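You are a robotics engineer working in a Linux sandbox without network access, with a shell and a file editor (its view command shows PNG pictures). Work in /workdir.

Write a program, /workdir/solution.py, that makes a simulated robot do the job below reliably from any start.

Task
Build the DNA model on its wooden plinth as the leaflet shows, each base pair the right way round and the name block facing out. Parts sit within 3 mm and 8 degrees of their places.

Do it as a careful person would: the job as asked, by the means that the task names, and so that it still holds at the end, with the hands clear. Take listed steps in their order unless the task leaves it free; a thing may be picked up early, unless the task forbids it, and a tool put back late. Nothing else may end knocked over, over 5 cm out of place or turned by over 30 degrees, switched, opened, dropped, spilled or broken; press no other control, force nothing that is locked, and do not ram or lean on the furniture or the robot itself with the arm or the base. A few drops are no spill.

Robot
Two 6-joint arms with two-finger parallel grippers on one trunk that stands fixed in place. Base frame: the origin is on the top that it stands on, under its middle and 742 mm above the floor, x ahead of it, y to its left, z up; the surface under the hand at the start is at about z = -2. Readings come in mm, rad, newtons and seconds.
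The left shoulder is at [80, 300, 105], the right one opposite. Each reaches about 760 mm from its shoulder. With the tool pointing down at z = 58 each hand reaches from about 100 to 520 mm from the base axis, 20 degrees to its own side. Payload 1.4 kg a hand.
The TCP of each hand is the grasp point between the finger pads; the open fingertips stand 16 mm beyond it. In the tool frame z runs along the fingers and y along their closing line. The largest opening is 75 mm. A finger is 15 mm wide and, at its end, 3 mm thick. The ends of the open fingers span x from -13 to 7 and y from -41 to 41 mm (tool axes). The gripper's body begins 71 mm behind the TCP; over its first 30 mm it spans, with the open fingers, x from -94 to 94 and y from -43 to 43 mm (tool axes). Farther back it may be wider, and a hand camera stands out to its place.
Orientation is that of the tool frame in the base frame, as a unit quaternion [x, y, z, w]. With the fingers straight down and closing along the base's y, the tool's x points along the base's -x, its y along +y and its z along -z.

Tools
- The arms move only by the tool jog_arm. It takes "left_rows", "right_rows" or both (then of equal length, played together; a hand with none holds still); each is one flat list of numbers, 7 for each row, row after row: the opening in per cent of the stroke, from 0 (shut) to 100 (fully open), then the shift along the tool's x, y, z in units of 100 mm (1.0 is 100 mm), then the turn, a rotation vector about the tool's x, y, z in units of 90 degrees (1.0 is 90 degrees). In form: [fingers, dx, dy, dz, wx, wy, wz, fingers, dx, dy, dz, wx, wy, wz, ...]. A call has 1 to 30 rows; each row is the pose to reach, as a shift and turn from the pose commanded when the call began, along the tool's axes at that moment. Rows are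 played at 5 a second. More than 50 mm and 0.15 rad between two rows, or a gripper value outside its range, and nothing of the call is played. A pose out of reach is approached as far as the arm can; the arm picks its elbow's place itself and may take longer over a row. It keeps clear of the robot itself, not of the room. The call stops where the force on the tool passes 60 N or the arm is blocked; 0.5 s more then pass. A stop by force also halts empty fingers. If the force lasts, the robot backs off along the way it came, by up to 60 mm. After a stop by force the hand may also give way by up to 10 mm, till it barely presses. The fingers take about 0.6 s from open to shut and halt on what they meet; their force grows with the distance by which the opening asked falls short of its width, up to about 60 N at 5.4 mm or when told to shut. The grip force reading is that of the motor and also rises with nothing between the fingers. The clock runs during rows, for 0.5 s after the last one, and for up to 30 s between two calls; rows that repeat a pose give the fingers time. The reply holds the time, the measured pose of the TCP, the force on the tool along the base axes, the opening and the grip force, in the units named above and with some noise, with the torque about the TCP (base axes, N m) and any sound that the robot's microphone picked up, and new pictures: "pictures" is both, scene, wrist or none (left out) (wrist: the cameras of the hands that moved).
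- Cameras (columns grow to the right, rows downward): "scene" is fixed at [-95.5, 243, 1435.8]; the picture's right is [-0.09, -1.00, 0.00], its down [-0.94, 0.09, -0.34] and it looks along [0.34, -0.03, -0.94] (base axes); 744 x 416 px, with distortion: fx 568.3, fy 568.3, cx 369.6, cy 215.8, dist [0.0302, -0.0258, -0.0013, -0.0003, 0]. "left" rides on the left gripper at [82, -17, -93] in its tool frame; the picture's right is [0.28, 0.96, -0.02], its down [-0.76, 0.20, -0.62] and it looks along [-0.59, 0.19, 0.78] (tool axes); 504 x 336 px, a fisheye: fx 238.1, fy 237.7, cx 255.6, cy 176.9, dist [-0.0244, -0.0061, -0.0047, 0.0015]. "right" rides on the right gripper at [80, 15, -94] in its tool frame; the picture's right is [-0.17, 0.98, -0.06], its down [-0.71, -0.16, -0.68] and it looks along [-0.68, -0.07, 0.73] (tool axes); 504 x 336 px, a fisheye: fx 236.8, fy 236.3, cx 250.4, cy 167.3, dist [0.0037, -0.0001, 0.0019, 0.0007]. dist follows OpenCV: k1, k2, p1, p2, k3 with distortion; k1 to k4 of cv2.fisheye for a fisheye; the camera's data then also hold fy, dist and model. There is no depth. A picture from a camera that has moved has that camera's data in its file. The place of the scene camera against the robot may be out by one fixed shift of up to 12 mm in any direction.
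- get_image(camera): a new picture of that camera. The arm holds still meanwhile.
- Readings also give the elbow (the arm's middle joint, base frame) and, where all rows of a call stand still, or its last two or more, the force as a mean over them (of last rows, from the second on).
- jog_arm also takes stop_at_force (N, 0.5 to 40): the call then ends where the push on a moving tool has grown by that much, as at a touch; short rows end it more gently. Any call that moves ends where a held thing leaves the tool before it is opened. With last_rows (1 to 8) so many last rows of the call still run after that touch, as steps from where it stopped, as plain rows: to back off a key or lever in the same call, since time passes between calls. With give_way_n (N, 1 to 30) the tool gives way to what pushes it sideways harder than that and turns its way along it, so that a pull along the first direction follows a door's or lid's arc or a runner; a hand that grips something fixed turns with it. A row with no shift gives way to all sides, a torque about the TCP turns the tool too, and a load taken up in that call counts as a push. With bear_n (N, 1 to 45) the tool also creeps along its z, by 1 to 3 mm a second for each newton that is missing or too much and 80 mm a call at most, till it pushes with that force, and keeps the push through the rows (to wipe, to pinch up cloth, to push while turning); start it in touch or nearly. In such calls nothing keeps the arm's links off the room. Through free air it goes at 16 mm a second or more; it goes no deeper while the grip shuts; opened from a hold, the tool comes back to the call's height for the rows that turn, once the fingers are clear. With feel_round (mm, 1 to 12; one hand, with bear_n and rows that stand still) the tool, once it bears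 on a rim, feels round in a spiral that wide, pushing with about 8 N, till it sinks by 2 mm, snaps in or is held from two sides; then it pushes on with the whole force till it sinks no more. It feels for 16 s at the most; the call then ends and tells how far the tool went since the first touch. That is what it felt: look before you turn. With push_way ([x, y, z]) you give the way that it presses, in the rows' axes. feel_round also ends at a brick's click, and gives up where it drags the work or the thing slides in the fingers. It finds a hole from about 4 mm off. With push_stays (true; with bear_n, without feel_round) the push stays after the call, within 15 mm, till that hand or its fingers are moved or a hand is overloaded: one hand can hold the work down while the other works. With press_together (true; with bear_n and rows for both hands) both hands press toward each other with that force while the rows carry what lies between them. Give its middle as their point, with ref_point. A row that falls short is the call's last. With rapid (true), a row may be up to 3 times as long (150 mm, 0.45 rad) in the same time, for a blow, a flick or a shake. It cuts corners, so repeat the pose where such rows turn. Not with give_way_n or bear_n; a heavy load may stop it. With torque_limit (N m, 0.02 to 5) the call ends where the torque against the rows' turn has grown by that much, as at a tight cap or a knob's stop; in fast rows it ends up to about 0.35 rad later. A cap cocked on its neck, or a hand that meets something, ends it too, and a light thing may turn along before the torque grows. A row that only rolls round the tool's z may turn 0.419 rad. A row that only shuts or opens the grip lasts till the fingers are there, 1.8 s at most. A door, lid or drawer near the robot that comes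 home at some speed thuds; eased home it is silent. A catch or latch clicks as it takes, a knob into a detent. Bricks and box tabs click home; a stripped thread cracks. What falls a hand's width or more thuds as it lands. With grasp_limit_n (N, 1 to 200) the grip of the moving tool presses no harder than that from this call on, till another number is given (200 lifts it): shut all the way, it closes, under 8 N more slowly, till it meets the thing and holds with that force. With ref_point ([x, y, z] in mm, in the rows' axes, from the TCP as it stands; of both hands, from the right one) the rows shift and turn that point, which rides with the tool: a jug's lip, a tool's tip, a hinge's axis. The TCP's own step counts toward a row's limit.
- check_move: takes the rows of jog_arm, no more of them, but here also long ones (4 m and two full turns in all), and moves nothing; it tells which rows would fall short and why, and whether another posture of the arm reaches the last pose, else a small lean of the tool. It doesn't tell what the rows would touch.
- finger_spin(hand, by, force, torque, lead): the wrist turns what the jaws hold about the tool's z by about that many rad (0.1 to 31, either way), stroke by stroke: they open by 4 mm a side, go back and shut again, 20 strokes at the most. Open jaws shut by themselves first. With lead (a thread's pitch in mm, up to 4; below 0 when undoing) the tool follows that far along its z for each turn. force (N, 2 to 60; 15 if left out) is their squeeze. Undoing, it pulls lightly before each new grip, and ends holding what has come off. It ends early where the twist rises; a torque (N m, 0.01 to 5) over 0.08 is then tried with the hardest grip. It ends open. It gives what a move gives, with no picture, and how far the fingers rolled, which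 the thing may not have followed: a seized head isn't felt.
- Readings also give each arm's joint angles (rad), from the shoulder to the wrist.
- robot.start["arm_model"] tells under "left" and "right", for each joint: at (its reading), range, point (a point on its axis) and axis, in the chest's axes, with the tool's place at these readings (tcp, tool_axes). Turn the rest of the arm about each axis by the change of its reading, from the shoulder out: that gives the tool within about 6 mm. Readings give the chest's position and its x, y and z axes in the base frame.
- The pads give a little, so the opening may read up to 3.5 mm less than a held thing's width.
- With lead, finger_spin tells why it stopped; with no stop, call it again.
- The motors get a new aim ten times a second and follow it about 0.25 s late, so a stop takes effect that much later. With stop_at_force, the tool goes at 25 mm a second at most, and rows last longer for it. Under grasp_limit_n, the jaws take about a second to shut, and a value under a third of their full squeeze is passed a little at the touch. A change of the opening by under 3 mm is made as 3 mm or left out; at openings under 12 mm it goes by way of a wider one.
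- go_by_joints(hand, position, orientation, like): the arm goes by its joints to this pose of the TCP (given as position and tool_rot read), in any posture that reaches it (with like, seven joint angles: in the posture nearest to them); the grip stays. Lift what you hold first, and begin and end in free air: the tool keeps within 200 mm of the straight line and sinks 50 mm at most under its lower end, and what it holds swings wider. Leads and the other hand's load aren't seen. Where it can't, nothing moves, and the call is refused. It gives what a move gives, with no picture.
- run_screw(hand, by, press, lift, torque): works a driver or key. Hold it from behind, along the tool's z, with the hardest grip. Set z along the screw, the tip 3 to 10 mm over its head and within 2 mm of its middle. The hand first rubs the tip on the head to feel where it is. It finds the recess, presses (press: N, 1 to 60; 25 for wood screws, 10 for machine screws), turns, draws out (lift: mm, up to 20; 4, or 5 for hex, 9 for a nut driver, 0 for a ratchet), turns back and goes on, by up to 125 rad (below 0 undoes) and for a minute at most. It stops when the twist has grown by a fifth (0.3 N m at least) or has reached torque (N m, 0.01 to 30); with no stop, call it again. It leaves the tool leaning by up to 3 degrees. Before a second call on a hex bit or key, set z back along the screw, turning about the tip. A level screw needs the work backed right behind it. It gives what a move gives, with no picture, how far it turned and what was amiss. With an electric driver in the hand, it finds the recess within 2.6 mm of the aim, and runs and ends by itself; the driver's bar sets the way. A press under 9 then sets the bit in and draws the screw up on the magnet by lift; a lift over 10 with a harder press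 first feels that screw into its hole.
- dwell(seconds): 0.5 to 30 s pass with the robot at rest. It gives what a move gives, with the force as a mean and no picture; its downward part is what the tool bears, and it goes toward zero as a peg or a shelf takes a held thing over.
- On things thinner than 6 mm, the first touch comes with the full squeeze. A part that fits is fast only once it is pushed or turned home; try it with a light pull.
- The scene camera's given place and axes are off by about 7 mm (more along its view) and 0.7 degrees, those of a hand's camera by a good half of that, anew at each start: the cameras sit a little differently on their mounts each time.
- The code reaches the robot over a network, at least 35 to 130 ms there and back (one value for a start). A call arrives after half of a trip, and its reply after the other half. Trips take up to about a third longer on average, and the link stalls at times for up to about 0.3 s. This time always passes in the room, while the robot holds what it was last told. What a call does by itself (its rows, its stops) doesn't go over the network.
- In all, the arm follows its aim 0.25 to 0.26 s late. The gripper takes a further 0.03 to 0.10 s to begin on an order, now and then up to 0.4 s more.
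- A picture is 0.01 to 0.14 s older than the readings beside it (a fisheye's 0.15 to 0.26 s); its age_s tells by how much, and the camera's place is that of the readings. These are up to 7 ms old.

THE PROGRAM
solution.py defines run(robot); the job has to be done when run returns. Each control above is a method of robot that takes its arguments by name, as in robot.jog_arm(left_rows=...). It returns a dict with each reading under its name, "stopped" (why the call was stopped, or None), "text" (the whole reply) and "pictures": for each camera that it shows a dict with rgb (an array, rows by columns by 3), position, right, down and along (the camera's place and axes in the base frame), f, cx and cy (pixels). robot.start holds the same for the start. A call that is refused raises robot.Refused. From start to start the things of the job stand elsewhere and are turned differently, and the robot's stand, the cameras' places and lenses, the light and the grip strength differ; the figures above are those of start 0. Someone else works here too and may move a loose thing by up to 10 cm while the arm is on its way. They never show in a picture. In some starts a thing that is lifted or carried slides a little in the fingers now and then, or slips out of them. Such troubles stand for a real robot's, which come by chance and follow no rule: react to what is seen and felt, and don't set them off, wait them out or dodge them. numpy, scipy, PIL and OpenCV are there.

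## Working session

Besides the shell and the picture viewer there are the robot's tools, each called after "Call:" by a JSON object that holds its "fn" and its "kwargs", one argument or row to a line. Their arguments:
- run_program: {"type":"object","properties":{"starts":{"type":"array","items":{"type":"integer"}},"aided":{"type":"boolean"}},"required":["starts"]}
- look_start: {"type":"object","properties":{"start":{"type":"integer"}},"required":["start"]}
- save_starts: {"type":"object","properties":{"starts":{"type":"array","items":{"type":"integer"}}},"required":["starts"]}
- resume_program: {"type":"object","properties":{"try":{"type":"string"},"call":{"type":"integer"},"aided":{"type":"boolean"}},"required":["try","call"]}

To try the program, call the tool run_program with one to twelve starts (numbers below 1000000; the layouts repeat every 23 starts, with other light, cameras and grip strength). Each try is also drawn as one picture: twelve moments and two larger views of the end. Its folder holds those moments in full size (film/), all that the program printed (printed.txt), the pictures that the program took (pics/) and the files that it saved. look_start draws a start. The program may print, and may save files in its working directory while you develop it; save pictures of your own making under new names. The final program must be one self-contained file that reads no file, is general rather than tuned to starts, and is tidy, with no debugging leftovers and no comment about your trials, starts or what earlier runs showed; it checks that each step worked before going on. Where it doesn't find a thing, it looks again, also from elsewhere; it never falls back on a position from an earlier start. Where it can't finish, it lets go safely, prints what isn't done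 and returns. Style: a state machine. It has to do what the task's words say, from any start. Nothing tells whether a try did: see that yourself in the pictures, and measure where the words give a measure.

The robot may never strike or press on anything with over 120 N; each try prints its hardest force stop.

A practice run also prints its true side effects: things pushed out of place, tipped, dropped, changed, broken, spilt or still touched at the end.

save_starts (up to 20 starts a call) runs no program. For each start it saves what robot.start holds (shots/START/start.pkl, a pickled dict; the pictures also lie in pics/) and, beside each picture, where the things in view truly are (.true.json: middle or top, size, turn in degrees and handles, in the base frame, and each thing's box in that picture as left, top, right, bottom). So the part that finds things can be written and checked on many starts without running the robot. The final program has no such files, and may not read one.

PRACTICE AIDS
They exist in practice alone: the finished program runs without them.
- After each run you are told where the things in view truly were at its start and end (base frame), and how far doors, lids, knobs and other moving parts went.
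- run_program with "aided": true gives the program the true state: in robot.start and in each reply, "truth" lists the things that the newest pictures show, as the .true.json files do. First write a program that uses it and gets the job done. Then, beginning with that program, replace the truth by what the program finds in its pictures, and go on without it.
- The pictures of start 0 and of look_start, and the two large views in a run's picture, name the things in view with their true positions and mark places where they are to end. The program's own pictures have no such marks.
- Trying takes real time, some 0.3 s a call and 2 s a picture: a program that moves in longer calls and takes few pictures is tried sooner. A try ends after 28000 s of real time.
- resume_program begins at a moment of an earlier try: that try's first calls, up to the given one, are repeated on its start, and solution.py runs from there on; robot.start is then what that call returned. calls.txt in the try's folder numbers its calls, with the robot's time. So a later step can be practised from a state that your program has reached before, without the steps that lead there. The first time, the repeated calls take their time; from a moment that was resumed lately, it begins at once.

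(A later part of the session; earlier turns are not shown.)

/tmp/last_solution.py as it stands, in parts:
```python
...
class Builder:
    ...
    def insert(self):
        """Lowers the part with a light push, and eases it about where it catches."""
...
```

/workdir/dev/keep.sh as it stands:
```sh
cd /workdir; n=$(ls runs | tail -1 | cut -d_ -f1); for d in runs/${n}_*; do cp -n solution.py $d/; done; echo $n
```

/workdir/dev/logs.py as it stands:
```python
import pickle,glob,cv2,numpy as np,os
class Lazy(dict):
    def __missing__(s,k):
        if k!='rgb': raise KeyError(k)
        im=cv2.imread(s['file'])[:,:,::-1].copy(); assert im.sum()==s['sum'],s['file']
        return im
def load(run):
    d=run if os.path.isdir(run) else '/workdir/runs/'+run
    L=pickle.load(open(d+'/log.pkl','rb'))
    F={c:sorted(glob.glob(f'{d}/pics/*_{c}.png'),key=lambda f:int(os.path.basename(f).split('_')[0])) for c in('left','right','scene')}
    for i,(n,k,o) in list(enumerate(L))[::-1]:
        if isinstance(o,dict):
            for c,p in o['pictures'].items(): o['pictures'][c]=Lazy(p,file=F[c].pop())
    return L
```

View /workdir/view/a.png

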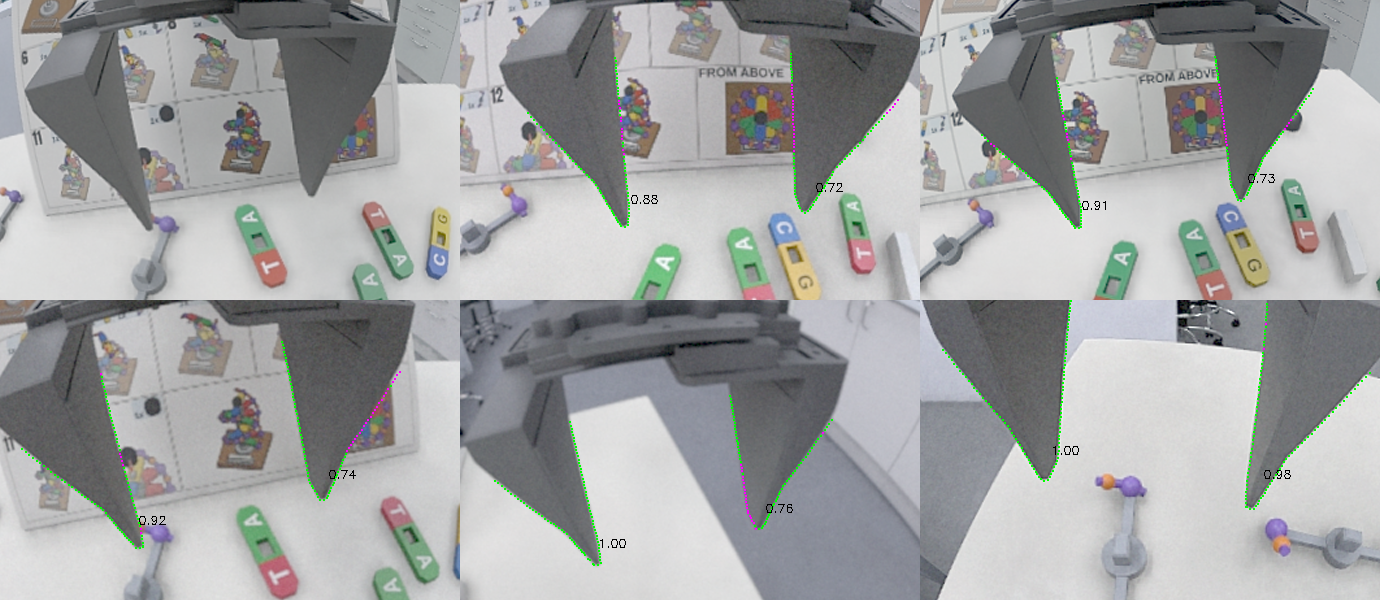

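Call:
{"fn": "run_program", "kwargs": {
  "starts": [229,5001,5005,5007,5013,5016,5022,5038],
  "aided": true
}}

```text
start 229: the program ran to its end; ended at 808 s after 366 calls; force stops 0; side effects: none; picture: runs/045_start229/film.png
truly, at the start (base frame, mm): model plinth middle [370.0, 276.0, 25.0], turned -98.0 degrees; name block middle [349.0, -140.0, 9.0], turned -39.0 degrees; backbone rung middle [204.0, 327.0, 12.0], turned -9.0 degrees; green and red base pair middle [196.0, -43.0, 4.0], turned -34.0 degrees; backbone rung middle [214.0, 398.0, 12.0], turned -12.0 degrees; green and red base pair middle [242.0, -131.0, 4.0], turned 24.0 degrees; backbone rung middle [223.0, 549.0, 12.0], turned 133.0 degrees; yellow and blue base pair middle [344.0, -53.0, 4.0], turned 178.0 degrees; backbone rung middle [240.0, 700.0, 12.0], turned 17.0 degrees; yellow and blue base pair middle [469.0, 67.0, 4.0], turned 176.0 degrees; backbone rung middle [624.0, 489.0, 12.0], turned 64.0 degrees; yellow and blue base pair middle [202.0, 176.0, 4.0], turned -160.0 degrees; backbone rung middle [489.0, 441.0, 12.0], turned -8.0 degrees; green and red base pair middle [221.0, 91.0, 4.0], turned -143.0 degrees; backbone rung middle [433.0, 572.0, 12.0], turned 112.0 degrees; green and red base pair middle [416.0, 129.0, 4.0], turned 156.0 degrees
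truly, at the end (base frame, mm): model plinth middle [370.0, 276.0, 25.0], turned -98.0 degrees; name block middle [321.0, 282.0, 29.0], turned -97.0 degrees; backbone rung middle [370.0, 276.0, 55.0], turned -118.0 degrees; green and red base pair middle [371.0, 276.0, 161.0], turned 98.0 degrees; backbone rung middle [371.0, 276.0, 72.0], turned -82.0 degrees; green and red base pair middle [370.0, 276.0, 179.0], turned 134.0 degrees; backbone rung middle [370.0, 276.0, 90.0], turned 134.0 degrees; yellow and blue base pair middle [371.0, 276.0, 126.0], turned -155.0 degrees; backbone rung middle [371.0, 276.0, 142.0], turned -118.0 degrees; yellow and blue base pair middle [371.0, 276.0, 109.0], turned -11.0 degrees; backbone rung middle [370.0, 276.0, 195.0], turned -10.0 degrees; yellow and blue base pair middle [370.0, 276.0, 91.0], turned -46.0 degrees; backbone rung middle [371.0, 276.0, 107.0], turned -11.0 degrees; green and red base pair middle [371.0, 276.0, 144.0], turned -118.0 degrees; backbone rung middle [371.0, 276.0, 125.0], turned 25.0 degrees; green and red base pair middle [370.0, 276.0, 56.0], turned -118.0 degrees
25 moves 1 setbacks; The model is built.

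start 5001: the program ran to its end; ended at 851 s after 385 calls; force stops 0; side effects: none; picture: runs/045_start5001/film.png
truly, at the start (base frame, mm): model plinth middle [372.0, -162.0, 20.0], turned -73.0 degrees; name block middle [535.0, -498.0, 3.0], turned -57.0 degrees; backbone rung middle [168.0, -82.0, 6.0], turned -174.0 degrees; green and red base pair middle [217.0, -393.0, -2.0], turned 13.0 degrees; backbone rung middle [343.0, 10.0, 6.0], turned 2.0 degrees; green and red base pair middle [448.0, -266.0, -2.0], turned -175.0 degrees; backbone rung middle [406.0, 317.0, 6.0], turned 15.0 degrees; yellow and blue base pair middle [214.0, -284.0, -2.0], turned 26.0 degrees; backbone rung middle [143.0, 118.0, 6.0], turned 96.0 degrees; yellow and blue base pair middle [487.0, -396.0, -2.0], turned 15.0 degrees; backbone rung middle [518.0, -134.0, 6.0], turned -107.0 degrees; yellow and blue base pair middle [320.0, -331.0, -2.0], turned -153.0 degrees; backbone rung middle [341.0, 146.0, 6.0], turned -160.0 degrees; green and red base pair middle [425.0, -326.0, -2.0], turned -180.0 degrees; backbone rung middle [556.0, 31.0, 6.0], turned 9.0 degrees; green and red base pair middle [245.0, -457.0, -2.0], turned -159.0 degrees
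truly, at the end (base frame, mm): model plinth middle [372.0, -162.0, 20.0], turned -73.0 degrees; name block middle [321.0, -177.0, 24.0], turned -73.0 degrees; backbone rung middle [372.0, -162.0, 71.0], turned 123.0 degrees; green and red base pair middle [372.0, -162.0, 147.0], turned -93.0 degrees; backbone rung middle [371.0, -161.0, 52.0], turned -93.0 degrees; green and red base pair middle [371.0, -162.0, 54.0], turned -93.0 degrees; backbone rung middle [372.0, -163.0, 201.0], turned 16.0 degrees; yellow and blue base pair middle [372.0, -162.0, 91.0], turned -21.0 degrees; backbone rung middle [372.0, -162.0, 108.0], turned 15.0 degrees; yellow and blue base pair middle [372.0, -163.0, 203.0], turned 16.0 degrees; backbone rung middle [372.0, -162.0, 89.0], turned -21.0 degrees; yellow and blue base pair middle [372.0, -162.0, 128.0], turned -129.0 degrees; backbone rung middle [372.0, -162.0, 127.0], turned -129.0 degrees; green and red base pair middle [372.0, -162.0, 72.0], turned 123.0 degrees; backbone rung middle [372.0, -163.0, 164.0], turned -57.0 degrees; green and red base pair middle [372.0, -163.0, 184.0], turned 160.0 degrees
26 moves 2 setbacks; The model is built.

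start 5005: the program ran to its end; ended at 755 s after 340 calls; force stops 0; side effects: none; picture: runs/045_start5005/film.png
truly, at the start (base frame, mm): model plinth middle [334.0, 230.0, 20.0], turned -90.0 degrees; name block middle [245.0, -184.0, 5.0], turned 7.0 degrees; backbone rung middle [182.0, 264.0, 8.0], turned -80.0 degrees; green and red base pair middle [176.0, 3.0, 0.0], turned -3.0 degrees; backbone rung middle [220.0, 388.0, 8.0], turned -146.0 degrees; green and red base pair middle [422.0, -17.0, 0.0], turned -168.0 degrees; backbone rung middle [334.0, 475.0, 8.0], turned 83.0 degrees; yellow and blue base pair middle [286.0, -15.0, 0.0], turned 150.0 degrees; backbone rung middle [462.0, 684.0, 8.0], turned -17.0 degrees; yellow and blue base pair middle [322.0, 96.0, 0.0], turned 6.0 degrees; backbone rung middle [445.0, 253.0, 8.0], turned -87.0 degrees; yellow and blue base pair middle [277.0, -65.0, 0.0], turned -11.0 degrees; backbone rung middle [271.0, 642.0, 8.0], turned -136.0 degrees; green and red base pair middle [180.0, 65.0, 0.0], turned -171.0 degrees; backbone rung middle [454.0, 525.0, 8.0], turned 29.0 degrees; green and red base pair middle [416.0, 45.0, 0.0], turned -6.0 degrees
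truly, at the end (base frame, mm): model plinth middle [334.0, 230.0, 20.0], turned -90.0 degrees; name block middle [285.0, 230.0, 25.0], turned -90.0 degrees; backbone rung middle [334.0, 230.0, 68.0], turned -74.0 degrees; green and red base pair middle [333.0, 230.0, 156.0], turned 106.0 degrees; backbone rung middle [334.0, 230.0, 85.0], turned 142.0 degrees; green and red base pair middle [333.0, 231.0, 173.0], turned 142.0 degrees; backbone rung middle [334.0, 230.0, 103.0], turned -2.0 degrees; yellow and blue base pair middle [334.0, 230.0, 121.0], turned -146.0 degrees; backbone rung middle [334.0, 230.0, 172.0], turned -38.0 degrees; yellow and blue base pair middle [334.0, 230.0, 87.0], turned -38.0 degrees; backbone rung middle [334.0, 231.0, 51.0], turned -110.0 degrees; yellow and blue base pair middle [334.0, 230.0, 104.0], turned -2.0 degrees; backbone rung middle [333.0, 231.0, 137.0], turned 70.0 degrees; green and red base pair middle [334.0, 231.0, 69.0], turned 106.0 degrees; backbone rung middle [334.0, 231.0, 120.0], turned 34.0 degrees; green and red base pair middle [334.0, 231.0, 139.0], turned -110.0 degrees
22 moves 0 setbacks; The model is built.

start 5007: the program ran to its end; ended at 860 s after 400 calls; force stops 0; side effects: none; picture: runs/045_start5007/film.png
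truly, at the start (base frame, mm): model plinth middle [276.0, 209.0, 26.0], turned -99.0 degrees; name block middle [427.0, -181.0, 9.0], turned 111.0 degrees; backbone rung middle [319.0, 330.0, 12.0], turned -4.0 degrees; green and red base pair middle [170.0, -103.0, 3.0], turned 126.0 degrees; backbone rung middle [324.0, 440.0, 12.0], turned -22.0 degrees; green and red base pair middle [392.0, -28.0, 3.0], turned 167.0 degrees; backbone rung middle [304.0, 560.0, 12.0], turned -77.0 degrees; yellow and blue base pair middle [259.0, 101.0, 3.0], turned -10.0 degrees; backbone rung middle [280.0, 691.0, 12.0], turned 139.0 degrees; yellow and blue base pair middle [309.0, -58.0, 3.0], turned 175.0 degrees; backbone rung middle [502.0, 329.0, 12.0], turned -45.0 degrees; yellow and blue base pair middle [277.0, 36.0, 3.0], turned 176.0 degrees; backbone rung middle [497.0, 424.0, 12.0], turned -15.0 degrees; green and red base pair middle [428.0, 69.0, 3.0], turned 180.0 degrees; backbone rung middle [549.0, 570.0, 12.0], turned 61.0 degrees; green and red base pair middle [392.0, 25.0, 3.0], turned -2.0 degrees
truly, at the end (base frame, mm): model plinth middle [276.0, 209.0, 26.0], turned -99.0 degrees; name block middle [220.0, 218.0, 31.0], turned -99.0 degrees; backbone rung middle [276.0, 209.0, 61.0], turned -119.0 degrees; green and red base pair middle [276.0, 210.0, 182.0], turned 96.0 degrees; backbone rung middle [276.0, 209.0, 81.0], turned -83.0 degrees; green and red base pair middle [276.0, 210.0, 162.0], turned -120.0 degrees; backbone rung middle [276.0, 209.0, 121.0], turned 168.0 degrees; yellow and blue base pair middle [276.0, 209.0, 102.0], turned -48.0 degrees; backbone rung middle [276.0, 210.0, 180.0], turned 97.0 degrees; yellow and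 blue base pair middle [276.0, 210.0, 222.0], turned -12.0 degrees; backbone rung middle [276.0, 209.0, 101.0], turned -47.0 degrees; yellow and blue base pair middle [276.0, 209.0, 122.0], turned -12.0 degrees; backbone rung middle [276.0, 209.0, 141.0], turned 24.0 degrees; green and red base pair middle [276.0, 209.0, 82.0], turned 97.0 degrees; backbone rung middle [276.0, 210.0, 200.0], turned -48.0 degrees; green and red base pair middle [276.0, 210.0, 202.0], turned 132.0 degrees
26 moves 1 setbacks; The model is built.

start 5013: the program ran to its end; ended at 895 s after 404 calls; force stops 0; side effects: none; picture: runs/045_start5013/film.png
truly, at the start (base frame, mm): model plinth middle [370.0, 276.0, 25.0], turned -98.0 degrees; name block middle [349.0, -140.0, 9.0], turned -39.0 degrees; backbone rung middle [204.0, 327.0, 12.0], turned -9.0 degrees; green and red base pair middle [196.0, -43.0, 4.0], turned -34.0 degrees; backbone rung middle [214.0, 398.0, 12.0], turned -12.0 degrees; green and red base pair middle [242.0, -131.0, 4.0], turned 24.0 degrees; backbone rung middle [223.0, 549.0, 12.0], turned 133.0 degrees; yellow and blue base pair middle [344.0, -53.0, 4.0], turned 178.0 degrees; backbone rung middle [240.0, 700.0, 12.0], turned 17.0 degrees; yellow and blue base pair middle [469.0, 67.0, 4.0], turned 176.0 degrees; backbone rung middle [624.0, 489.0, 12.0], turned 64.0 degrees; yellow and blue base pair middle [202.0, 176.0, 4.0], turned -160.0 degrees; backbone rung middle [489.0, 441.0, 12.0], turned -8.0 degrees; green and red base pair middle [221.0, 91.0, 4.0], turned -143.0 degrees; backbone rung middle [433.0, 572.0, 12.0], turned 112.0 degrees; green and red base pair middle [416.0, 129.0, 4.0], turned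 156.0 degrees
truly, at the end (base frame, mm): model plinth middle [370.0, 276.0, 25.0], turned -98.0 degrees; name block middle [321.0, 283.0, 29.0], turned -97.0 degrees; backbone rung middle [370.0, 276.0, 55.0], turned -118.0 degrees; green and red base pair middle [371.0, 275.0, 161.0], turned 98.0 degrees; backbone rung middle [371.0, 276.0, 72.0], turned -82.0 degrees; green and red base pair middle [371.0, 276.0, 179.0], turned 134.0 degrees; backbone rung middle [371.0, 276.0, 90.0], turned 134.0 degrees; yellow and blue base pair middle [371.0, 276.0, 126.0], turned -154.0 degrees; backbone rung middle [371.0, 276.0, 142.0], turned -117.0 degrees; yellow and blue base pair middle [371.0, 276.0, 109.0], turned -10.0 degrees; backbone rung middle [371.0, 276.0, 195.0], turned 170.0 degrees; yellow and blue base pair middle [371.0, 276.0, 91.0], turned -46.0 degrees; backbone rung middle [371.0, 276.0, 107.0], turned -10.0 degrees; green and red base pair middle [370.0, 276.0, 74.0], turned 99.0 degrees; backbone rung middle [371.0, 276.0, 125.0], turned 26.0 degrees; green and red base pair middle [371.0, 276.0, 56.0], turned -117.0 degrees
26 moves 7 setbacks; The model is built.

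start 5016: the program ran to its end; ended at 668 s after 305 calls; force stops 0; side effects: none; picture: runs/045_start5016/film.png
truly, at the start (base frame, mm): model plinth middle [298.0, -190.0, 19.0], turned -49.0 degrees; name block middle [578.0, -510.0, 3.0], turned 12.0 degrees; backbone rung middle [345.0, -34.0, 6.0], turned 23.0 degrees; green and red base pair middle [186.0, -452.0, -3.0], turned -25.0 degrees; backbone rung middle [329.0, 70.0, 6.0], turned -6.0 degrees; green and red base pair middle [331.0, -444.0, -3.0], turned 177.0 degrees; backbone rung middle [253.0, 162.0, 6.0], turned -1.0 degrees; yellow and blue base pair middle [451.0, -491.0, -3.0], turned 0.0 degrees; backbone rung middle [263.0, 328.0, 6.0], turned -67.0 degrees; yellow and blue base pair middle [487.0, -289.0, -3.0], turned -15.0 degrees; backbone rung middle [534.0, -210.0, 6.0], turned -94.0 degrees; yellow and blue base pair middle [331.0, -378.0, -3.0], turned -173.0 degrees; backbone rung middle [455.0, -46.0, 6.0], turned -92.0 degrees; green and red base pair middle [439.0, -413.0, -3.0], turned 10.0 degrees; backbone rung middle [587.0, 99.0, 6.0], turned -30.0 degrees; green and red base pair middle [483.0, -363.0, -3.0], turned -12.0 degrees
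truly, at the end (base frame, mm): 
18 moves 1 setbacks; Not done: base pair 8 is not in; rung 9 is not in; base pair 9 is not

start 5022: the program ran to its end; ended at 774 s after 363 calls; force stops 0; side effects: none; picture: runs/045_start5022/film.png
truly, at the start (base frame, mm): model plinth middle [306.0, 185.0, 19.0], turned 153.0 degrees; name block middle [281.0, -181.0, 3.0], turned -24.0 degrees; backbone rung middle [305.0, 586.0, 6.0], turned 7.0 degrees; green and red base pair middle [300.0, 35.0, -2.0], turned 157.0 degrees; backbone rung middle [237.0, 328.0, 6.0], turned -21.0 degrees; green and red base pair middle [112.0, -62.0, -2.0], turned 160.0 degrees; backbone rung middle [287.0, 445.0, 6.0], turned -7.0 degrees; yellow and blue base pair middle [220.0, 109.0, -2.0], turned -19.0 degrees; backbone rung middle [329.0, 695.0, 6.0], turned 62.0 degrees; yellow and blue base pair middle [448.0, -98.0, -2.0], turned -10.0 degrees; backbone rung middle [452.0, 349.0, 6.0], turned -27.0 degrees; yellow and blue base pair middle [222.0, -67.0, -2.0], turned 6.0 degrees; backbone rung middle [468.0, 407.0, 6.0], turned 166.0 degrees; green and red base pair middle [424.0, 108.0, -2.0], turned -6.0 degrees; backbone rung middle [608.0, 418.0, 6.0], turned 0.0 degrees; green and red base pair middle [406.0, 29.0, -2.0], turned -8.0 degrees
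truly, at the end (base frame, mm): model plinth middle [306.0, 185.0, 19.0], turned 153.0 degrees; name block middle [330.0, 231.0, 24.0], turned 153.0 degrees; backbone rung middle [306.0, 185.0, 122.0], turned -83.0 degrees; green and red base pair middle [306.0, 185.0, 52.0], turned 133.0 degrees; backbone rung middle [306.0, 185.0, 50.0], turned -47.0 degrees; green and red base pair middle [307.0, 186.0, 178.0], turned 25.0 degrees; backbone rung middle [307.0, 185.0, 86.0], turned -156.0 degrees; yellow and blue base pair middle [307.0, 186.0, 196.0], turned -119.0 degrees; backbone rung middle [307.0, 185.0, 140.0], turned -47.0 degrees; yellow and blue base pair middle [307.0, 185.0, 124.0], turned 97.0 degrees; backbone rung middle [306.0, 185.0, 68.0], turned -11.0 degrees; yellow and blue base pair middle [307.0, 185.0, 88.0], turned -156.0 degrees; backbone rung middle [307.0, 185.0, 104.0], turned 60.0 degrees; green and red base pair middle [307.0, 185.0, 160.0], turned -11.0 degrees; backbone rung middle [307.0, 185.0, 158.0], turned -11.0 degrees; green and red base pair middle [307.0, 185.0, 70.0], turned -11.0 degrees
25 moves 1 setbacks; The model is built.

start 5038: the program ran to its end; ended at 853 s after 392 calls; force stops 0; side effects: none; picture: runs/045_start5038/film.png
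truly, at the start (base frame, mm): model plinth middle [246.0, 223.0, 28.0], turned -95.0 degrees; name block middle [363.0, -167.0, 10.0], turned 28.0 degrees; backbone rung middle [268.0, 335.0, 14.0], turned -18.0 degrees; green and red base pair middle [202.0, -33.0, 4.0], turned -11.0 degrees; backbone rung middle [226.0, 469.0, 14.0], turned 20.0 degrees; green and red base pair middle [239.0, -118.0, 4.0], turned -8.0 degrees; backbone rung middle [284.0, 550.0, 14.0], turned -17.0 degrees; yellow and blue base pair middle [194.0, 13.0, 4.0], turned -5.0 degrees; backbone rung middle [296.0, 704.0, 14.0], turned 178.0 degrees; yellow and blue base pair middle [359.0, 44.0, 4.0], turned 3.0 degrees; backbone rung middle [419.0, 191.0, 14.0], turned -100.0 degrees; yellow and blue base pair middle [181.0, 74.0, 4.0], turned 167.0 degrees; backbone rung middle [532.0, 606.0, 14.0], turned -155.0 degrees; green and red base pair middle [396.0, -82.0, 4.0], turned -4.0 degrees; backbone rung middle [467.0, 504.0, 14.0], turned 160.0 degrees; green and red base pair middle [406.0, 85.0, 4.0], turned -29.0 degrees
truly, at the end (base frame, mm): model plinth middle [246.0, 223.0, 28.0], turned -95.0 degrees; name block middle [189.0, 228.0, 33.0], turned -95.0 degrees; backbone rung middle [246.0, 223.0, 83.0], turned -79.0 degrees; green and red base pair middle [247.0, 224.0, 164.0], turned -115.0 degrees; backbone rung middle [246.0, 223.0, 103.0], turned -43.0 degrees; green and red base pair middle [247.0, 223.0, 204.0], turned 136.0 degrees; backbone rung middle [246.0, 224.0, 123.0], turned -7.0 degrees; yellow and blue base pair middle [246.0, 224.0, 124.0], turned -7.0 degrees; backbone rung middle [246.0, 224.0, 163.0], turned 65.0 degrees; yellow and blue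 base pair middle [246.0, 224.0, 104.0], turned -43.0 degrees; backbone rung middle [246.0, 223.0, 63.0], turned -115.0 degrees; yellow and blue base pair middle [247.0, 224.0, 144.0], turned -151.0 degrees; backbone rung middle [246.0, 223.0, 203.0], turned 137.0 degrees; green and red base pair middle [246.0, 223.0, 184.0], turned 101.0 degrees; backbone rung middle [246.0, 224.0, 143.0], turned 29.0 degrees; green and red base pair middle [246.0, 224.0, 64.0], turned -115.0 degrees
26 moves 0 setbacks; The model is built.
```

```bash
cd /workdir && sh dev/keep.sh; grep -H Setback runs/045*/trace.txt | cut -c10-140; echo; grep -n "A-T\|SEARCH\|Setback\|not found" runs/045_start5016/trace.txt | cut -c1-120 | tail -42
```

```text
045
start229/trace.txt:Setback: the A-T pair is not where it was
start5001/trace.txt:Setback: the rung is not where it was
start5001/trace.txt:Setback: the arm was stopped: stopped in row 13 (right hand): the held thing left the tool; the commanded pose 
start5007/trace.txt:Setback: the arm was stopped: stopped in row 18 (left hand): the held thing left the tool; the commanded pose i
start5013/trace.txt:Setback: there is no clear way for the left arm
start5013/trace.txt:Setback: there is no clear way for the left arm
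start5013/trace.txt:Setback: there is no clear way for the left arm
start5013/trace.txt:Setback: there is no clear way for the left arm
start5013/trace.txt:Setback: there is no clear way for the left arm
start5013/trace.txt:Setback: there is no clear way for the left arm
start5013/trace.txt:Setback: the arm was stopped: stopped in row 14 (left hand): the held thing left the tool; the commanded pose i
start5016/trace.txt:Setback: the A-T pair is not where it was
start5022/trace.txt:Setback: the A-T pair is not where it was

39:[47] t=122 MOVE right A-T pair [ 292. -319.   -7.] -> base pair 1 w 20.8 lean -5
55:[73] t=172 MOVE right A-T pair [ 331. -444.   -7.] -> base pair 2 w 20.8 lean 0
124:[178] t=384 MOVE right A-T pair [ 186. -452.   -7.] -> base pair 6 w 20.8 lean 0
142:[208] t=443 MOVE right A-T pair [ 439. -414.   -7.] -> base pair 7 w 20.8 lean 10
158:[238] t=512 MOVE right A-T pair [ 483. -363.   -6.] -> [ 440. -320.] w 20.8 lean -10
162:[250] t=538 MOVE right A-T pair [ 439. -320.   -7.] -> base pair 8 w 20.8 lean -15
171:  [269] LOSE A-T pair [ 298. -189.  174.] 97 
172:Setback: the A-T pair is not where it was
173:  [271] SEARCH ['A-T pair'] 
174:  [273] SEARCH ['A-T pair'] 
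175:  [275] SEARCH ['A-T pair'] 
176:  [277] SEARCH ['A-T pair'] 
177:  [279] SEARCH ['A-T pair'] 
178:  [281] SEARCH ['A-T pair'] 
179:  [283] SEARCH ['A-T pair'] 
180:  [285] SEARCH ['A-T pair'] 
181:  [287] SEARCH ['A-T pair'] 
182:  [289] SEARCH ['A-T pair'] 
183:  [293] SEARCH ['A-T pair'] 
184:  [297] SEARCH ['A-T pair'] 
185:  [299] SEARCH ['A-T pair'] 
186:  [301] SEARCH ['A-T pair'] 
187:The A-T pair was not found.
```

View /workdir/runs/045_start5016/film.png

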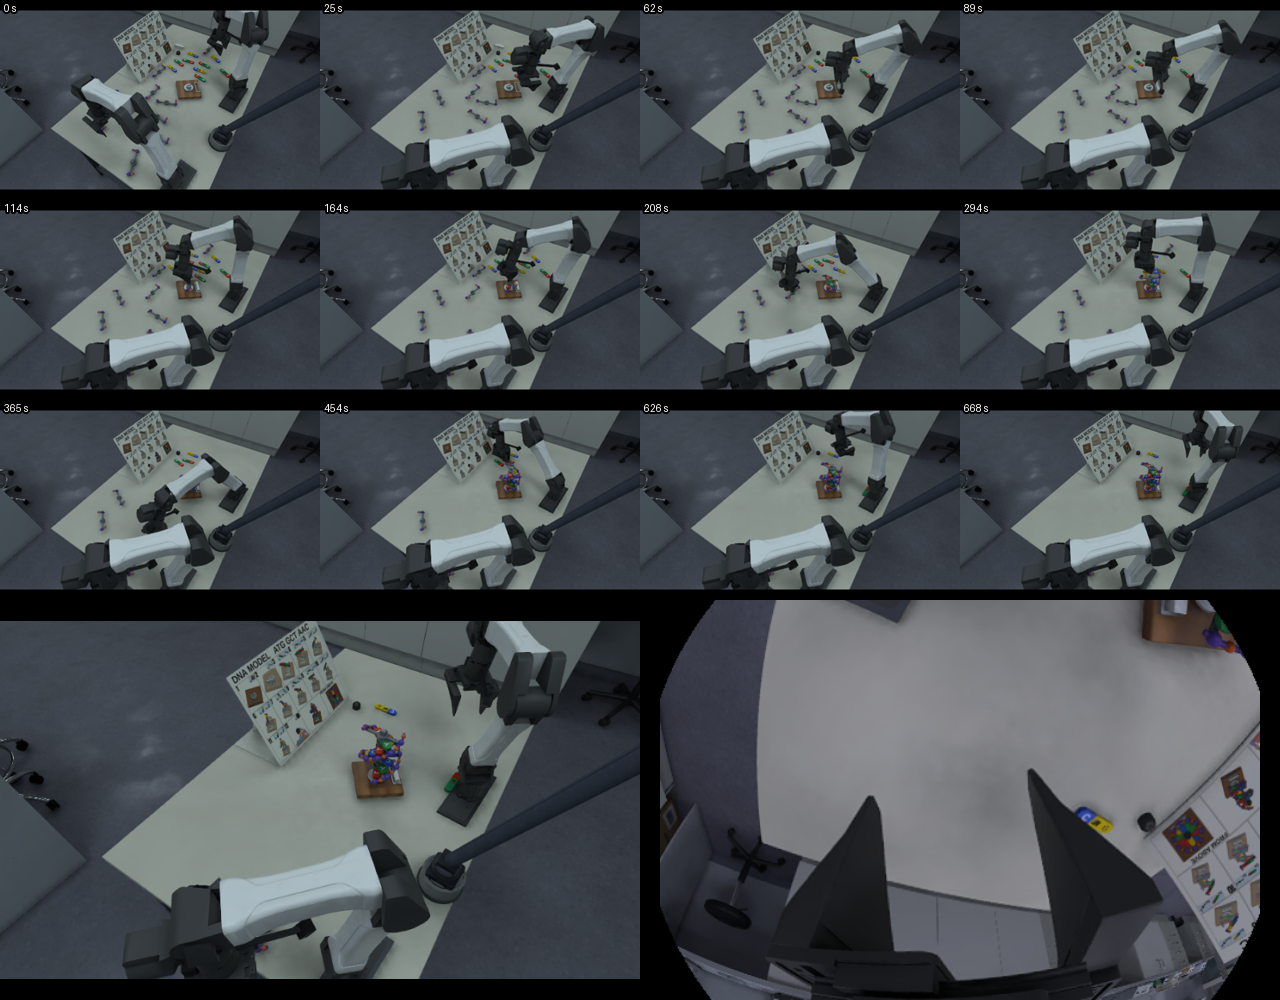

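```bash
cd /workdir && sed -n 162,172p runs/045_start5016/trace.txt | cut -c1-140; cat > /tmp/t6.py <<'E'
import sys; sys.path.insert(0,'/workdir/dev')
from logs import load
import numpy as np, cv2
L=load('045_start5016'); ims=[]
for i in range(255,305):
    n,k,o=L[i]
    if n=='check_move': continue
    t=[(x['centre'],x['yaw'],x['tilt']) for x in o.get('truth') or [] if 'green' in x['name'] and (x['centre'][2]>172 or x['centre'][2]<45)]
    if i<272 or t: print(i,len(k.get('right_rows',[]))//7,o['right_finger_gap'],o['right_position'],t if o['pictures'] else '')
    if o['pictures'] and (i<272 or t) and len(ims)<12:
        p=list(o['pictures'].values())[0]; im=np.ascontiguousarray(np.asarray(p['rgb'])[::-1,::-1,::-1]); cv2.putText(im,str(i),(60,20),0,.6,(0,255,255),1); ims.append(cv2.resize(im[:,42:462],None,fx=.85,fy=.85))
while len(ims)%4: ims.append(ims[0]*0)
cv2.imwrite('view/a.png',np.vstack([np.hstack(ims[i:i+4]) for i in range(0,len(ims),4)]))
E
python /tmp/t6.py
```

```text
[250] t=538 MOVE right A-T pair [ 439. -320.   -7.] -> base pair 8 w 20.8 lean -15
  [252] approach [-0.17  0.15 31.88] F [ 0.7 -0.3  0.7] q 0.91/197 -!
  [253] approach [-0.62 -0.37  0.68] F [-0.7  0.3  0.2] q 0.84/199 -!
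  [258] align [ 1.1  -0.9  17.68] [-0.16 -0.22  0.43] F [-1.1 -0.8 -1. ] q 0.87/158 0.72/80
  [259] align [-0.59 -0.83 18.42] [-0.12 -0.02 -0.01] F [-0.4  0.8 -1. ] q 0.92/152 0.70/85
  [261] insert 5.64 [0.43 0.99 6.67] [ 0.08  0.07 -0.18] F [0.5 0.9 0. ] q 0.92/152 0.70/85
  [262] insert -0.33 [0.2  1.24 0.04] [ 0.19 -0.05 -0.19] F [2.4 1.8 1.8] q 0.92/152 0.70/85
  [263] insert -3.00 [-0.07  0.82 -0.18] [-0.1   0.49 -0.08] F [2.1 1.5 2.6] q 0.79/104 0.77/103
  TEXT 267 heard: thud
  [269] LOSE A-T pair [ 298. -189.  174.] 97 
Setback: the A-T pair is not where it was
255 5 20.4 [439.1, -318.8, 42.4] 
257 21 20.4 [299.5, -195.9, 222.9] [([301.0, -192.0, 212.0], -178.0, 2)]
258 5 20.4 [296.5, -193.4, 206.7] [([297.0, -189.0, 196.0], -177.0, 1)]
259 2 20.4 [298.9, -194.6, 207.6] [([299.0, -189.0, 197.0], -177.0, 1)]
260 6 20.4 [298.0, -196.2, 201.9] 
261 3 20.4 [297.8, -196.1, 195.9] 
262 3 20.4 [298.0, -196.3, 189.3] 
263 3 20.4 [298.1, -196.1, 188.7] [([299.0, -191.0, 178.0], -177.0, 0)]
264 3 33.4 [298.4, -196.2, 189.0] 
265 5 33.4 [298.7, -196.2, 214.7] [([300.0, -197.0, 205.0], 180.0, 5)]
267 11 75.0 [298.1, -195.7, 291.1] []
269 19 75.0 [347.0, -182.9, 317.9] []
270 3 34.2 [346.8, -182.7, 317.8] 
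271 6 34.2 [348.9, -183.8, 349.9] []
```

View /workdir/view/a.png

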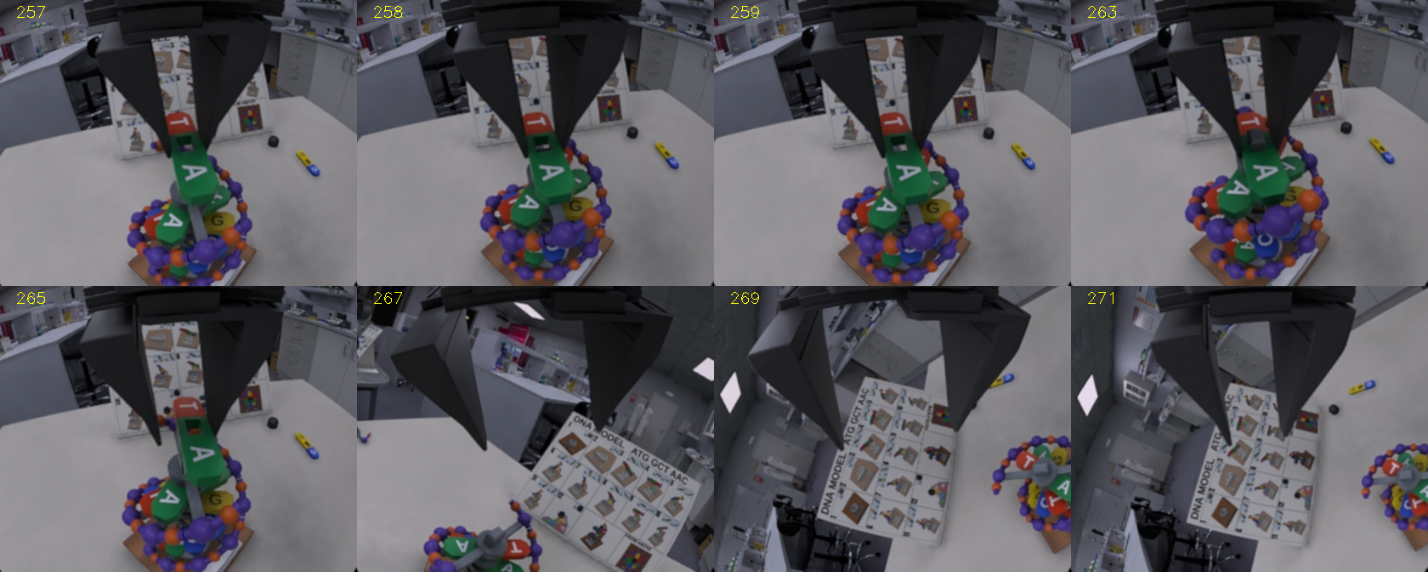

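```bash
cd /workdir && cat > /tmp/t7.py <<'E'
import sys; sys.path.insert(0,'/workdir/dev')
from logs import load
import numpy as np, cv2
L=load('045_start5016'); ims=[]
for i in (252,253,254,255,257,261,262,263,264,265,267):
    n,k,o=L[i]
    print(i,o['clock'],o['right_finger_gap'],o['right_finger_force'],o['right_contact_force'],[(x['name'][:5],x['centre'],x['yaw'],x['tilt']) for x in o.get('truth') or [] if x['centre'][2]>165] if i in(263,264,265,267) else '')
    if i in (253,257,263,265):
        p=list(o['pictures'].values())[0]; im=np.asarray(p['rgb'])[::-1,::-1,::-1][95:255,215:325]; im=(255*(im/255.)**0.6).astype(np.uint8); ims.append(cv2.resize(im,None,fx=3.4,fy=3.4,interpolation=cv2.INTER_CUBIC))
cv2.imwrite('view/a.png',np.hstack(ims))
print([o['right_finger_gap'] for n,k,o in L if n=='jog_arm' and o['pictures'] and 17<o['right_finger_gap']<22 and o['right_finger_force']>30])
E
python /tmp/t7.py; grep -l "second look" runs/0[2-4]*/trace.txt | wc -l; grep -B2 -H "LOSE.* pair \[.* 1\?[4-9][0-9]\.\]\|LOSE.* pair \[.* 1[0-9][0-9]\.\]" runs/*/trace.txt | grep LOSE | cut -c1-100
```

```text
252 545.6 33.4 0.0 [0.7, -0.3, 0.7] 
253 547.9 33.4 0.1 [-0.7, 0.3, 0.2] 
254 549.5 20.4 58.4 [-0.1, 0.6, -0.4] 
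255 551.1 20.4 57.3 [-1.7, -0.4, -2.0] 
257 556.3 20.4 57.9 [1.4, 0.0, 0.0] 
261 564.2 20.4 58.1 [0.5, 0.9, 0.0] 
262 565.4 20.4 58.2 [2.4, 1.8, 1.8] 
263 566.6 20.4 57.9 [2.1, 1.5, 2.6] [('green', [299.0, -191.0, 178.0], -177.0, 0)]
264 568.8 33.4 0.1 [0.9, 1.3, 1.5] [('green', [300.0, -197.0, 179.0], -179.0, 5)]
265 570.4 33.4 0.0 [-3.0, -2.0, -3.5] [('green', [300.0, -197.0, 205.0], 180.0, 5)]
267 574.5 75.0 0.1 [0.8, -0.1, 1.1] []
[20.4, 20.4, 20.4, 20.4, 20.4, 20.4, 20.4, 20.4, 20.4, 20.4, 20.4, 20.4, 20.4, 20.4, 20.4, 20.4, 20.4, 20.4, 20.4, 20.4, 20.4, 20.4, 20.4, 20.4, 20.4, 20.4, 20.4, 20.4, 20.4]
11
runs/022_start46/trace.txt:  [242] LOSE A-T pair [377.  41. 160.] 55 
runs/023_start49/trace.txt:  [51] LOSE A-T pair [ 381. -599.   41.] 12 
runs/023_start69/trace.txt:  [91] LOSE G-C pair [ 439. -180.   45.] 52 
runs/024_start71/trace.txt:  [73] LOSE A-T pair [ 326. -352.   79.] 19 
runs/024_start71/trace.txt:  [110] LOSE G-C pair [ 402. -225.  121.] 33 
runs/024_start72/trace.txt:  [193] LOSE G-C pair [ 359. -199.  151.] 42 
runs/024_start73/trace.txt:  [122] LOSE A-T pair [ 336. -137.   63.] 16 
runs/024_start73/trace.txt:  [208] LOSE G-C pair [ 355. -182.  113.] 51 
runs/024_start73/trace.txt:  [249] LOSE G-C pair [ 310. -210.  119.] 40 
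runs/024_start73/trace.txt:  [343] LOSE G-C pair [ 342. -132.  131.] 16 
runs/024_start74/trace.txt:  [100] LOSE A-T pair [ 322. -377.   90.] 31 
runs/024_start74/trace.txt:  [256] LOSE A-T pair [ 268. -279.  181.] 27 
runs/024_start74/trace.txt:  [312] LOSE A-T pair [ 228. -222.  189.] 18 
runs/024_start75/trace.txt:  [197] LOSE G-C pair [296. 207. 111.] 53 
runs/024_start75/trace.txt:  [206] LOSE G-C pair [277.  90. 144.] 41 
runs/024_start75/trace.txt:  [221] LOSE G-C pair [295. 207. 111.] 30 
runs/027_start82/trace.txt:  [221] LOSE A-T pair [324. -40. 147.] 60 
runs/027_start84/trace.txt-  [377] LOSE cap [245. 173. 197.] 36 
runs/027_start84/trace.txt:  [377] LOSE G-C pair [244. 173. 189.] 61 
runs/027_start84/trace.txt-  [377] LOSE rung [245. 173. 179.] 25 
runs/027_start84/trace.txt:  [377] LOSE A-T pair [245. 173. 170.] 52 
runs/027_start84/trace.txt-  [377] LOSE rung [245. 173. 161.] 39 
runs/027_start84/trace.txt:  [377] LOSE A-T pair [245. 172. 152.] 92 
runs/027_start84/trace.txt-  [377] LOSE rung [245. 172. 143.] 82 
runs/027_start84/trace.txt:  [377] LOSE A-T pair [245. 172. 135.] 105 
runs/027_start84/trace.txt-  [377] LOSE rung [245. 172. 125.] 71 
runs/027_start84/trace.txt:  [377] LOSE G-C pair [245. 172. 117.] 109 
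runs/027_start84/trace.txt-  [377] LOSE rung [245. 172. 107.] 70 
runs/027_start84/trace.txt:  [377] LOSE G-C pair [246. 172.  99.] 92 
runs/027_start84/trace.txt-  [377] LOSE rung [245. 172.  89.] 66 
runs/027_start84/trace.txt:  [377] LOSE G-C pair [246. 172.  81.] 102 
runs/027_start84/trace.txt-  [377] LOSE rung [245. 172.  71.] 78 
runs/027_start84/trace.txt:  [377] LOSE A-T pair [246. 171.  63.] 96 
runs/028_start91/trace.txt:  [191] LOSE A-T pair [330.  54. 134.] 29 
runs/029_start104/trace.txt:  [275] LOSE A-T pair [180.  -8. 142.] 42 
runs/029_start108/trace.txt:  [157] LOSE G-C pair [283. 362. 143.] 43 
runs/035_start134/trace.txt:  [373] LOSE G-C pair [161.  56. 118.] 53 
runs/035_start134/trace.txt:  [393] LOSE G-C pair [163.  17. 119.] 4 
runs/035_start135/trace.txt:  [313] LOSE G-C pair [ 362. -347.  134.] 52 
runs/045_start5016/trace.txt:  [269] LOSE A-T pair [ 298. -189.  174.] 97 
```

View /workdir/view/a.png

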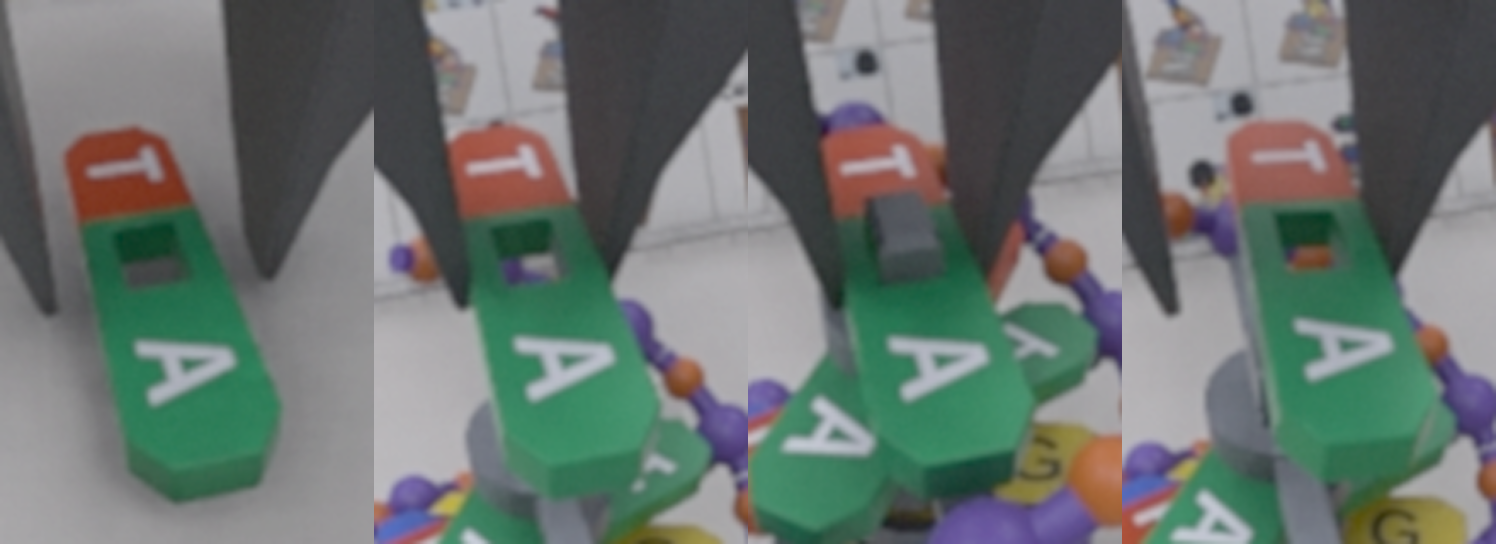

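```bash
cd /workdir && cat runs/*/trace.txt | grep -c " released "; for f in runs/*/trace.txt; do grep -v "TEXT\|LOSE\|ADD\|slid" $f | grep -A1 " insert " | grep -q "not where it was" && echo $f; done; cat > solution.py <<'E'
import numpy as np
from scipy.spatial.transform import Rotation
def run(robot):
    r = robot.get_image(camera="right")
    R = Rotation.from_quat(robot.start["right_tool_rot"]).as_matrix()
    def go(tag, opening, dz, n):
        rows = []
        for k in range(1, n + 1):
            rows += [opening / 0.75, *(R[2] * dz * k / n / 100), 0, 0, 0]
        r = robot.jog_arm(right_rows=[float(x) for x in rows], pictures="wrist")
        t = max((x for x in r["truth"] if "green" in x["name"]), key=lambda x: x["centre"][2])
        print(tag, r["right_finger_gap"], t["centre"], t["tilt"], r["stopped"] or "", end="|")
        return t
    for _ in range(3):
        go("shut", 0, 0, 3); go("down", 0, -28.5, 12); go("open", 34, 0, 3)
        if go("up", 34, 28.5, 5)["centre"][2] < 190:
            break
E
```

```text
1986
runs/024_start75/trace.txt
runs/045_start5016/trace.txt
```

Call:
{"fn": "resume_program", "kwargs": {
  "try": "045_start5016",
  "call": 265,
  "aided": true
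}}

```text
start 5016: the program ran to its end; ended at 578 s after 5 calls; force stops 0; side effects: none; picture: runs/046_start5016/film.png
truly, at the start (base frame, mm): model plinth middle [298.0, -190.0, 19.0], turned -49.0 degrees; name block middle [578.0, -510.0, 3.0], turned 12.0 degrees; backbone rung middle [345.0, -34.0, 6.0], turned 23.0 degrees; green and red base pair middle [186.0, -452.0, -3.0], turned -25.0 degrees; backbone rung middle [329.0, 70.0, 6.0], turned -6.0 degrees; green and red base pair middle [331.0, -444.0, -3.0], turned 177.0 degrees; backbone rung middle [253.0, 162.0, 6.0], turned -1.0 degrees; yellow and blue base pair middle [451.0, -491.0, -3.0], turned 0.0 degrees; backbone rung middle [263.0, 328.0, 6.0], turned -67.0 degrees; yellow and blue base pair middle [487.0, -289.0, -3.0], turned -15.0 degrees; backbone rung middle [534.0, -210.0, 6.0], turned -94.0 degrees; yellow and blue base pair middle [331.0, -378.0, -3.0], turned -173.0 degrees; backbone rung middle [455.0, -46.0, 6.0], turned -92.0 degrees; green and red base pair middle [439.0, -413.0, -3.0], turned 10.0 degrees; backbone rung middle [587.0, 99.0, 6.0], turned -30.0 degrees; green and red base pair middle [483.0, -363.0, -3.0], turned -12.0 degrees
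truly, at the end (base frame, mm): model plinth middle [298.0, -190.0, 19.0], turned -49.0 degrees; name block middle [260.0, -224.0, 23.0], turned -49.0 degrees; backbone rung middle [298.0, -190.0, 50.0], turned -69.0 degrees; green and red base pair middle [299.0, -190.0, 142.0], turned -70.0 degrees; backbone rung middle [298.0, -190.0, 68.0], turned -33.0 degrees; green and red base pair middle [299.0, -190.0, 70.0], turned 146.0 degrees; backbone rung middle [299.0, -190.0, 140.0], turned -70.0 degrees; yellow and blue base pair middle [451.0, -491.0, -3.0], turned 0.0 degrees; backbone rung middle [263.0, 328.0, 6.0], turned -67.0 degrees; yellow and blue base pair middle [299.0, -190.0, 88.0], turned 2.0 degrees; backbone rung middle [298.0, -190.0, 104.0], turned -141.0 degrees; yellow and blue base pair middle [299.0, -190.0, 124.0], turned -105.0 degrees; backbone rung middle [299.0, -190.0, 86.0], turned -178.0 degrees; green and red base pair middle [299.0, -190.0, 160.0], turned 145.0 degrees; backbone rung middle [299.0, -190.0, 158.0], turned -35.0 degrees; green and red base pair middle [299.0, -190.0, 178.0], turned -179.0 degrees
shut 0.0 [298.0, -188.0, 189.0] 33 |down 0.0 [308.0, -184.0, 189.0] 30 |open 34.0 [299.0, -190.0, 178.0] 0 |up 34.0 [299.0, -190.0, 178.0] 0 |
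```

```bash
cd /workdir && cat > solution.py <<'E'
import numpy as np
from scipy.spatial.transform import Rotation
def run(robot):
    R = Rotation.from_quat(robot.start["right_tool_rot"]).as_matrix()
    def go(tag, opening, dz, n):
        rows = []
        for k in range(1, n + 1):
            rows += [opening / 0.75, *(R[2] * dz * k / n / 100), 0, 0, 0]
        r = robot.jog_arm(right_rows=[float(x) for x in rows], pictures="wrist")
        t = max((x for x in r["truth"] if "green" in x["name"]), key=lambda x: x["centre"][2])
        print(tag, r["clock"], r["right_finger_gap"], t["centre"], t["tilt"], r["stopped"] or "", end="|")
        return t
    go("wait", 33.8, 0, 1); go("wait", 33.8, 0, 10); go("wait", 33.8, 0, 30); go("wait", 33.8, 0, 30)
    go("shut", 0, 0, 3); go("open", 33.8, 0, 3); go("up", 33.8, 28.5, 5)
E
```

```text
(no output)
```

Call:
{"fn": "resume_program", "kwargs": {
  "try": "045_start5016",
  "call": 264,
  "aided": true
}}

```text
start 5016: the program ran to its end; ended at 590 s after 7 calls; force stops 0; side effects: none; picture: runs/047_start5016/film.png
truly, at the start (base frame, mm): model plinth middle [298.0, -190.0, 19.0], turned -49.0 degrees; name block middle [578.0, -510.0, 3.0], turned 12.0 degrees; backbone rung middle [345.0, -34.0, 6.0], turned 23.0 degrees; green and red base pair middle [186.0, -452.0, -3.0], turned -25.0 degrees; backbone rung middle [329.0, 70.0, 6.0], turned -6.0 degrees; green and red base pair middle [331.0, -444.0, -3.0], turned 177.0 degrees; backbone rung middle [253.0, 162.0, 6.0], turned -1.0 degrees; yellow and blue base pair middle [451.0, -491.0, -3.0], turned 0.0 degrees; backbone rung middle [263.0, 328.0, 6.0], turned -67.0 degrees; yellow and blue base pair middle [487.0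, -289.0, -3.0], turned -15.0 degrees; backbone rung middle [534.0, -210.0, 6.0], turned -94.0 degrees; yellow and blue base pair middle [331.0, -378.0, -3.0], turned -173.0 degrees; backbone rung middle [455.0, -46.0, 6.0], turned -92.0 degrees; green and red base pair middle [439.0, -413.0, -3.0], turned 10.0 degrees; backbone rung middle [587.0, 99.0, 6.0], turned -30.0 degrees; green and red base pair middle [483.0, -363.0, -3.0], turned -12.0 degrees
truly, at the end (base frame, mm): model plinth middle [298.0, -190.0, 19.0], turned -49.0 degrees; name block middle [260.0, -224.0, 23.0], turned -49.0 degrees; backbone rung middle [298.0, -190.0, 50.0], turned -69.0 degrees; green and red base pair middle [299.0, -191.0, 142.0], turned -70.0 degrees; backbone rung middle [299.0, -190.0, 68.0], turned -33.0 degrees; green and red base pair middle [299.0, -190.0, 70.0], turned 146.0 degrees; backbone rung middle [299.0, -191.0, 140.0], turned -70.0 degrees; yellow and blue base pair middle [451.0, -491.0, -3.0], turned 0.0 degrees; backbone rung middle [263.0, 328.0, 6.0], turned -67.0 degrees; yellow and blue base pair middle [299.0, -191.0, 88.0], turned 2.0 degrees; backbone rung middle [299.0, -190.0, 104.0], turned -141.0 degrees; yellow and blue base pair middle [299.0, -191.0, 124.0], turned -105.0 degrees; backbone rung middle [299.0, -190.0, 86.0], turned -177.0 degrees; green and red base pair middle [299.0, -191.0, 160.0], turned 145.0 degrees; backbone rung middle [299.0, -191.0, 158.0], turned -35.0 degrees; green and red base pair middle [299.0, -191.0, 178.0], turned -178.0 degrees
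wait 569.6 33.4 [300.0, -197.0, 179.0] 5 |wait 572.2 33.4 [300.0, -197.0, 179.0] 5 |wait 578.9 33.4 [300.0, -196.0, 179.0] 5 |wait 585.4 33.4 [300.0, -196.0, 179.0] 5 |shut 586.8 21.2 [300.0, -191.0, 178.0] 3 |open 588.2 34.0 [299.0, -191.0, 178.0] 0 |up 589.8 34.0 [299.0, -191.0, 178.0] 0 |
```

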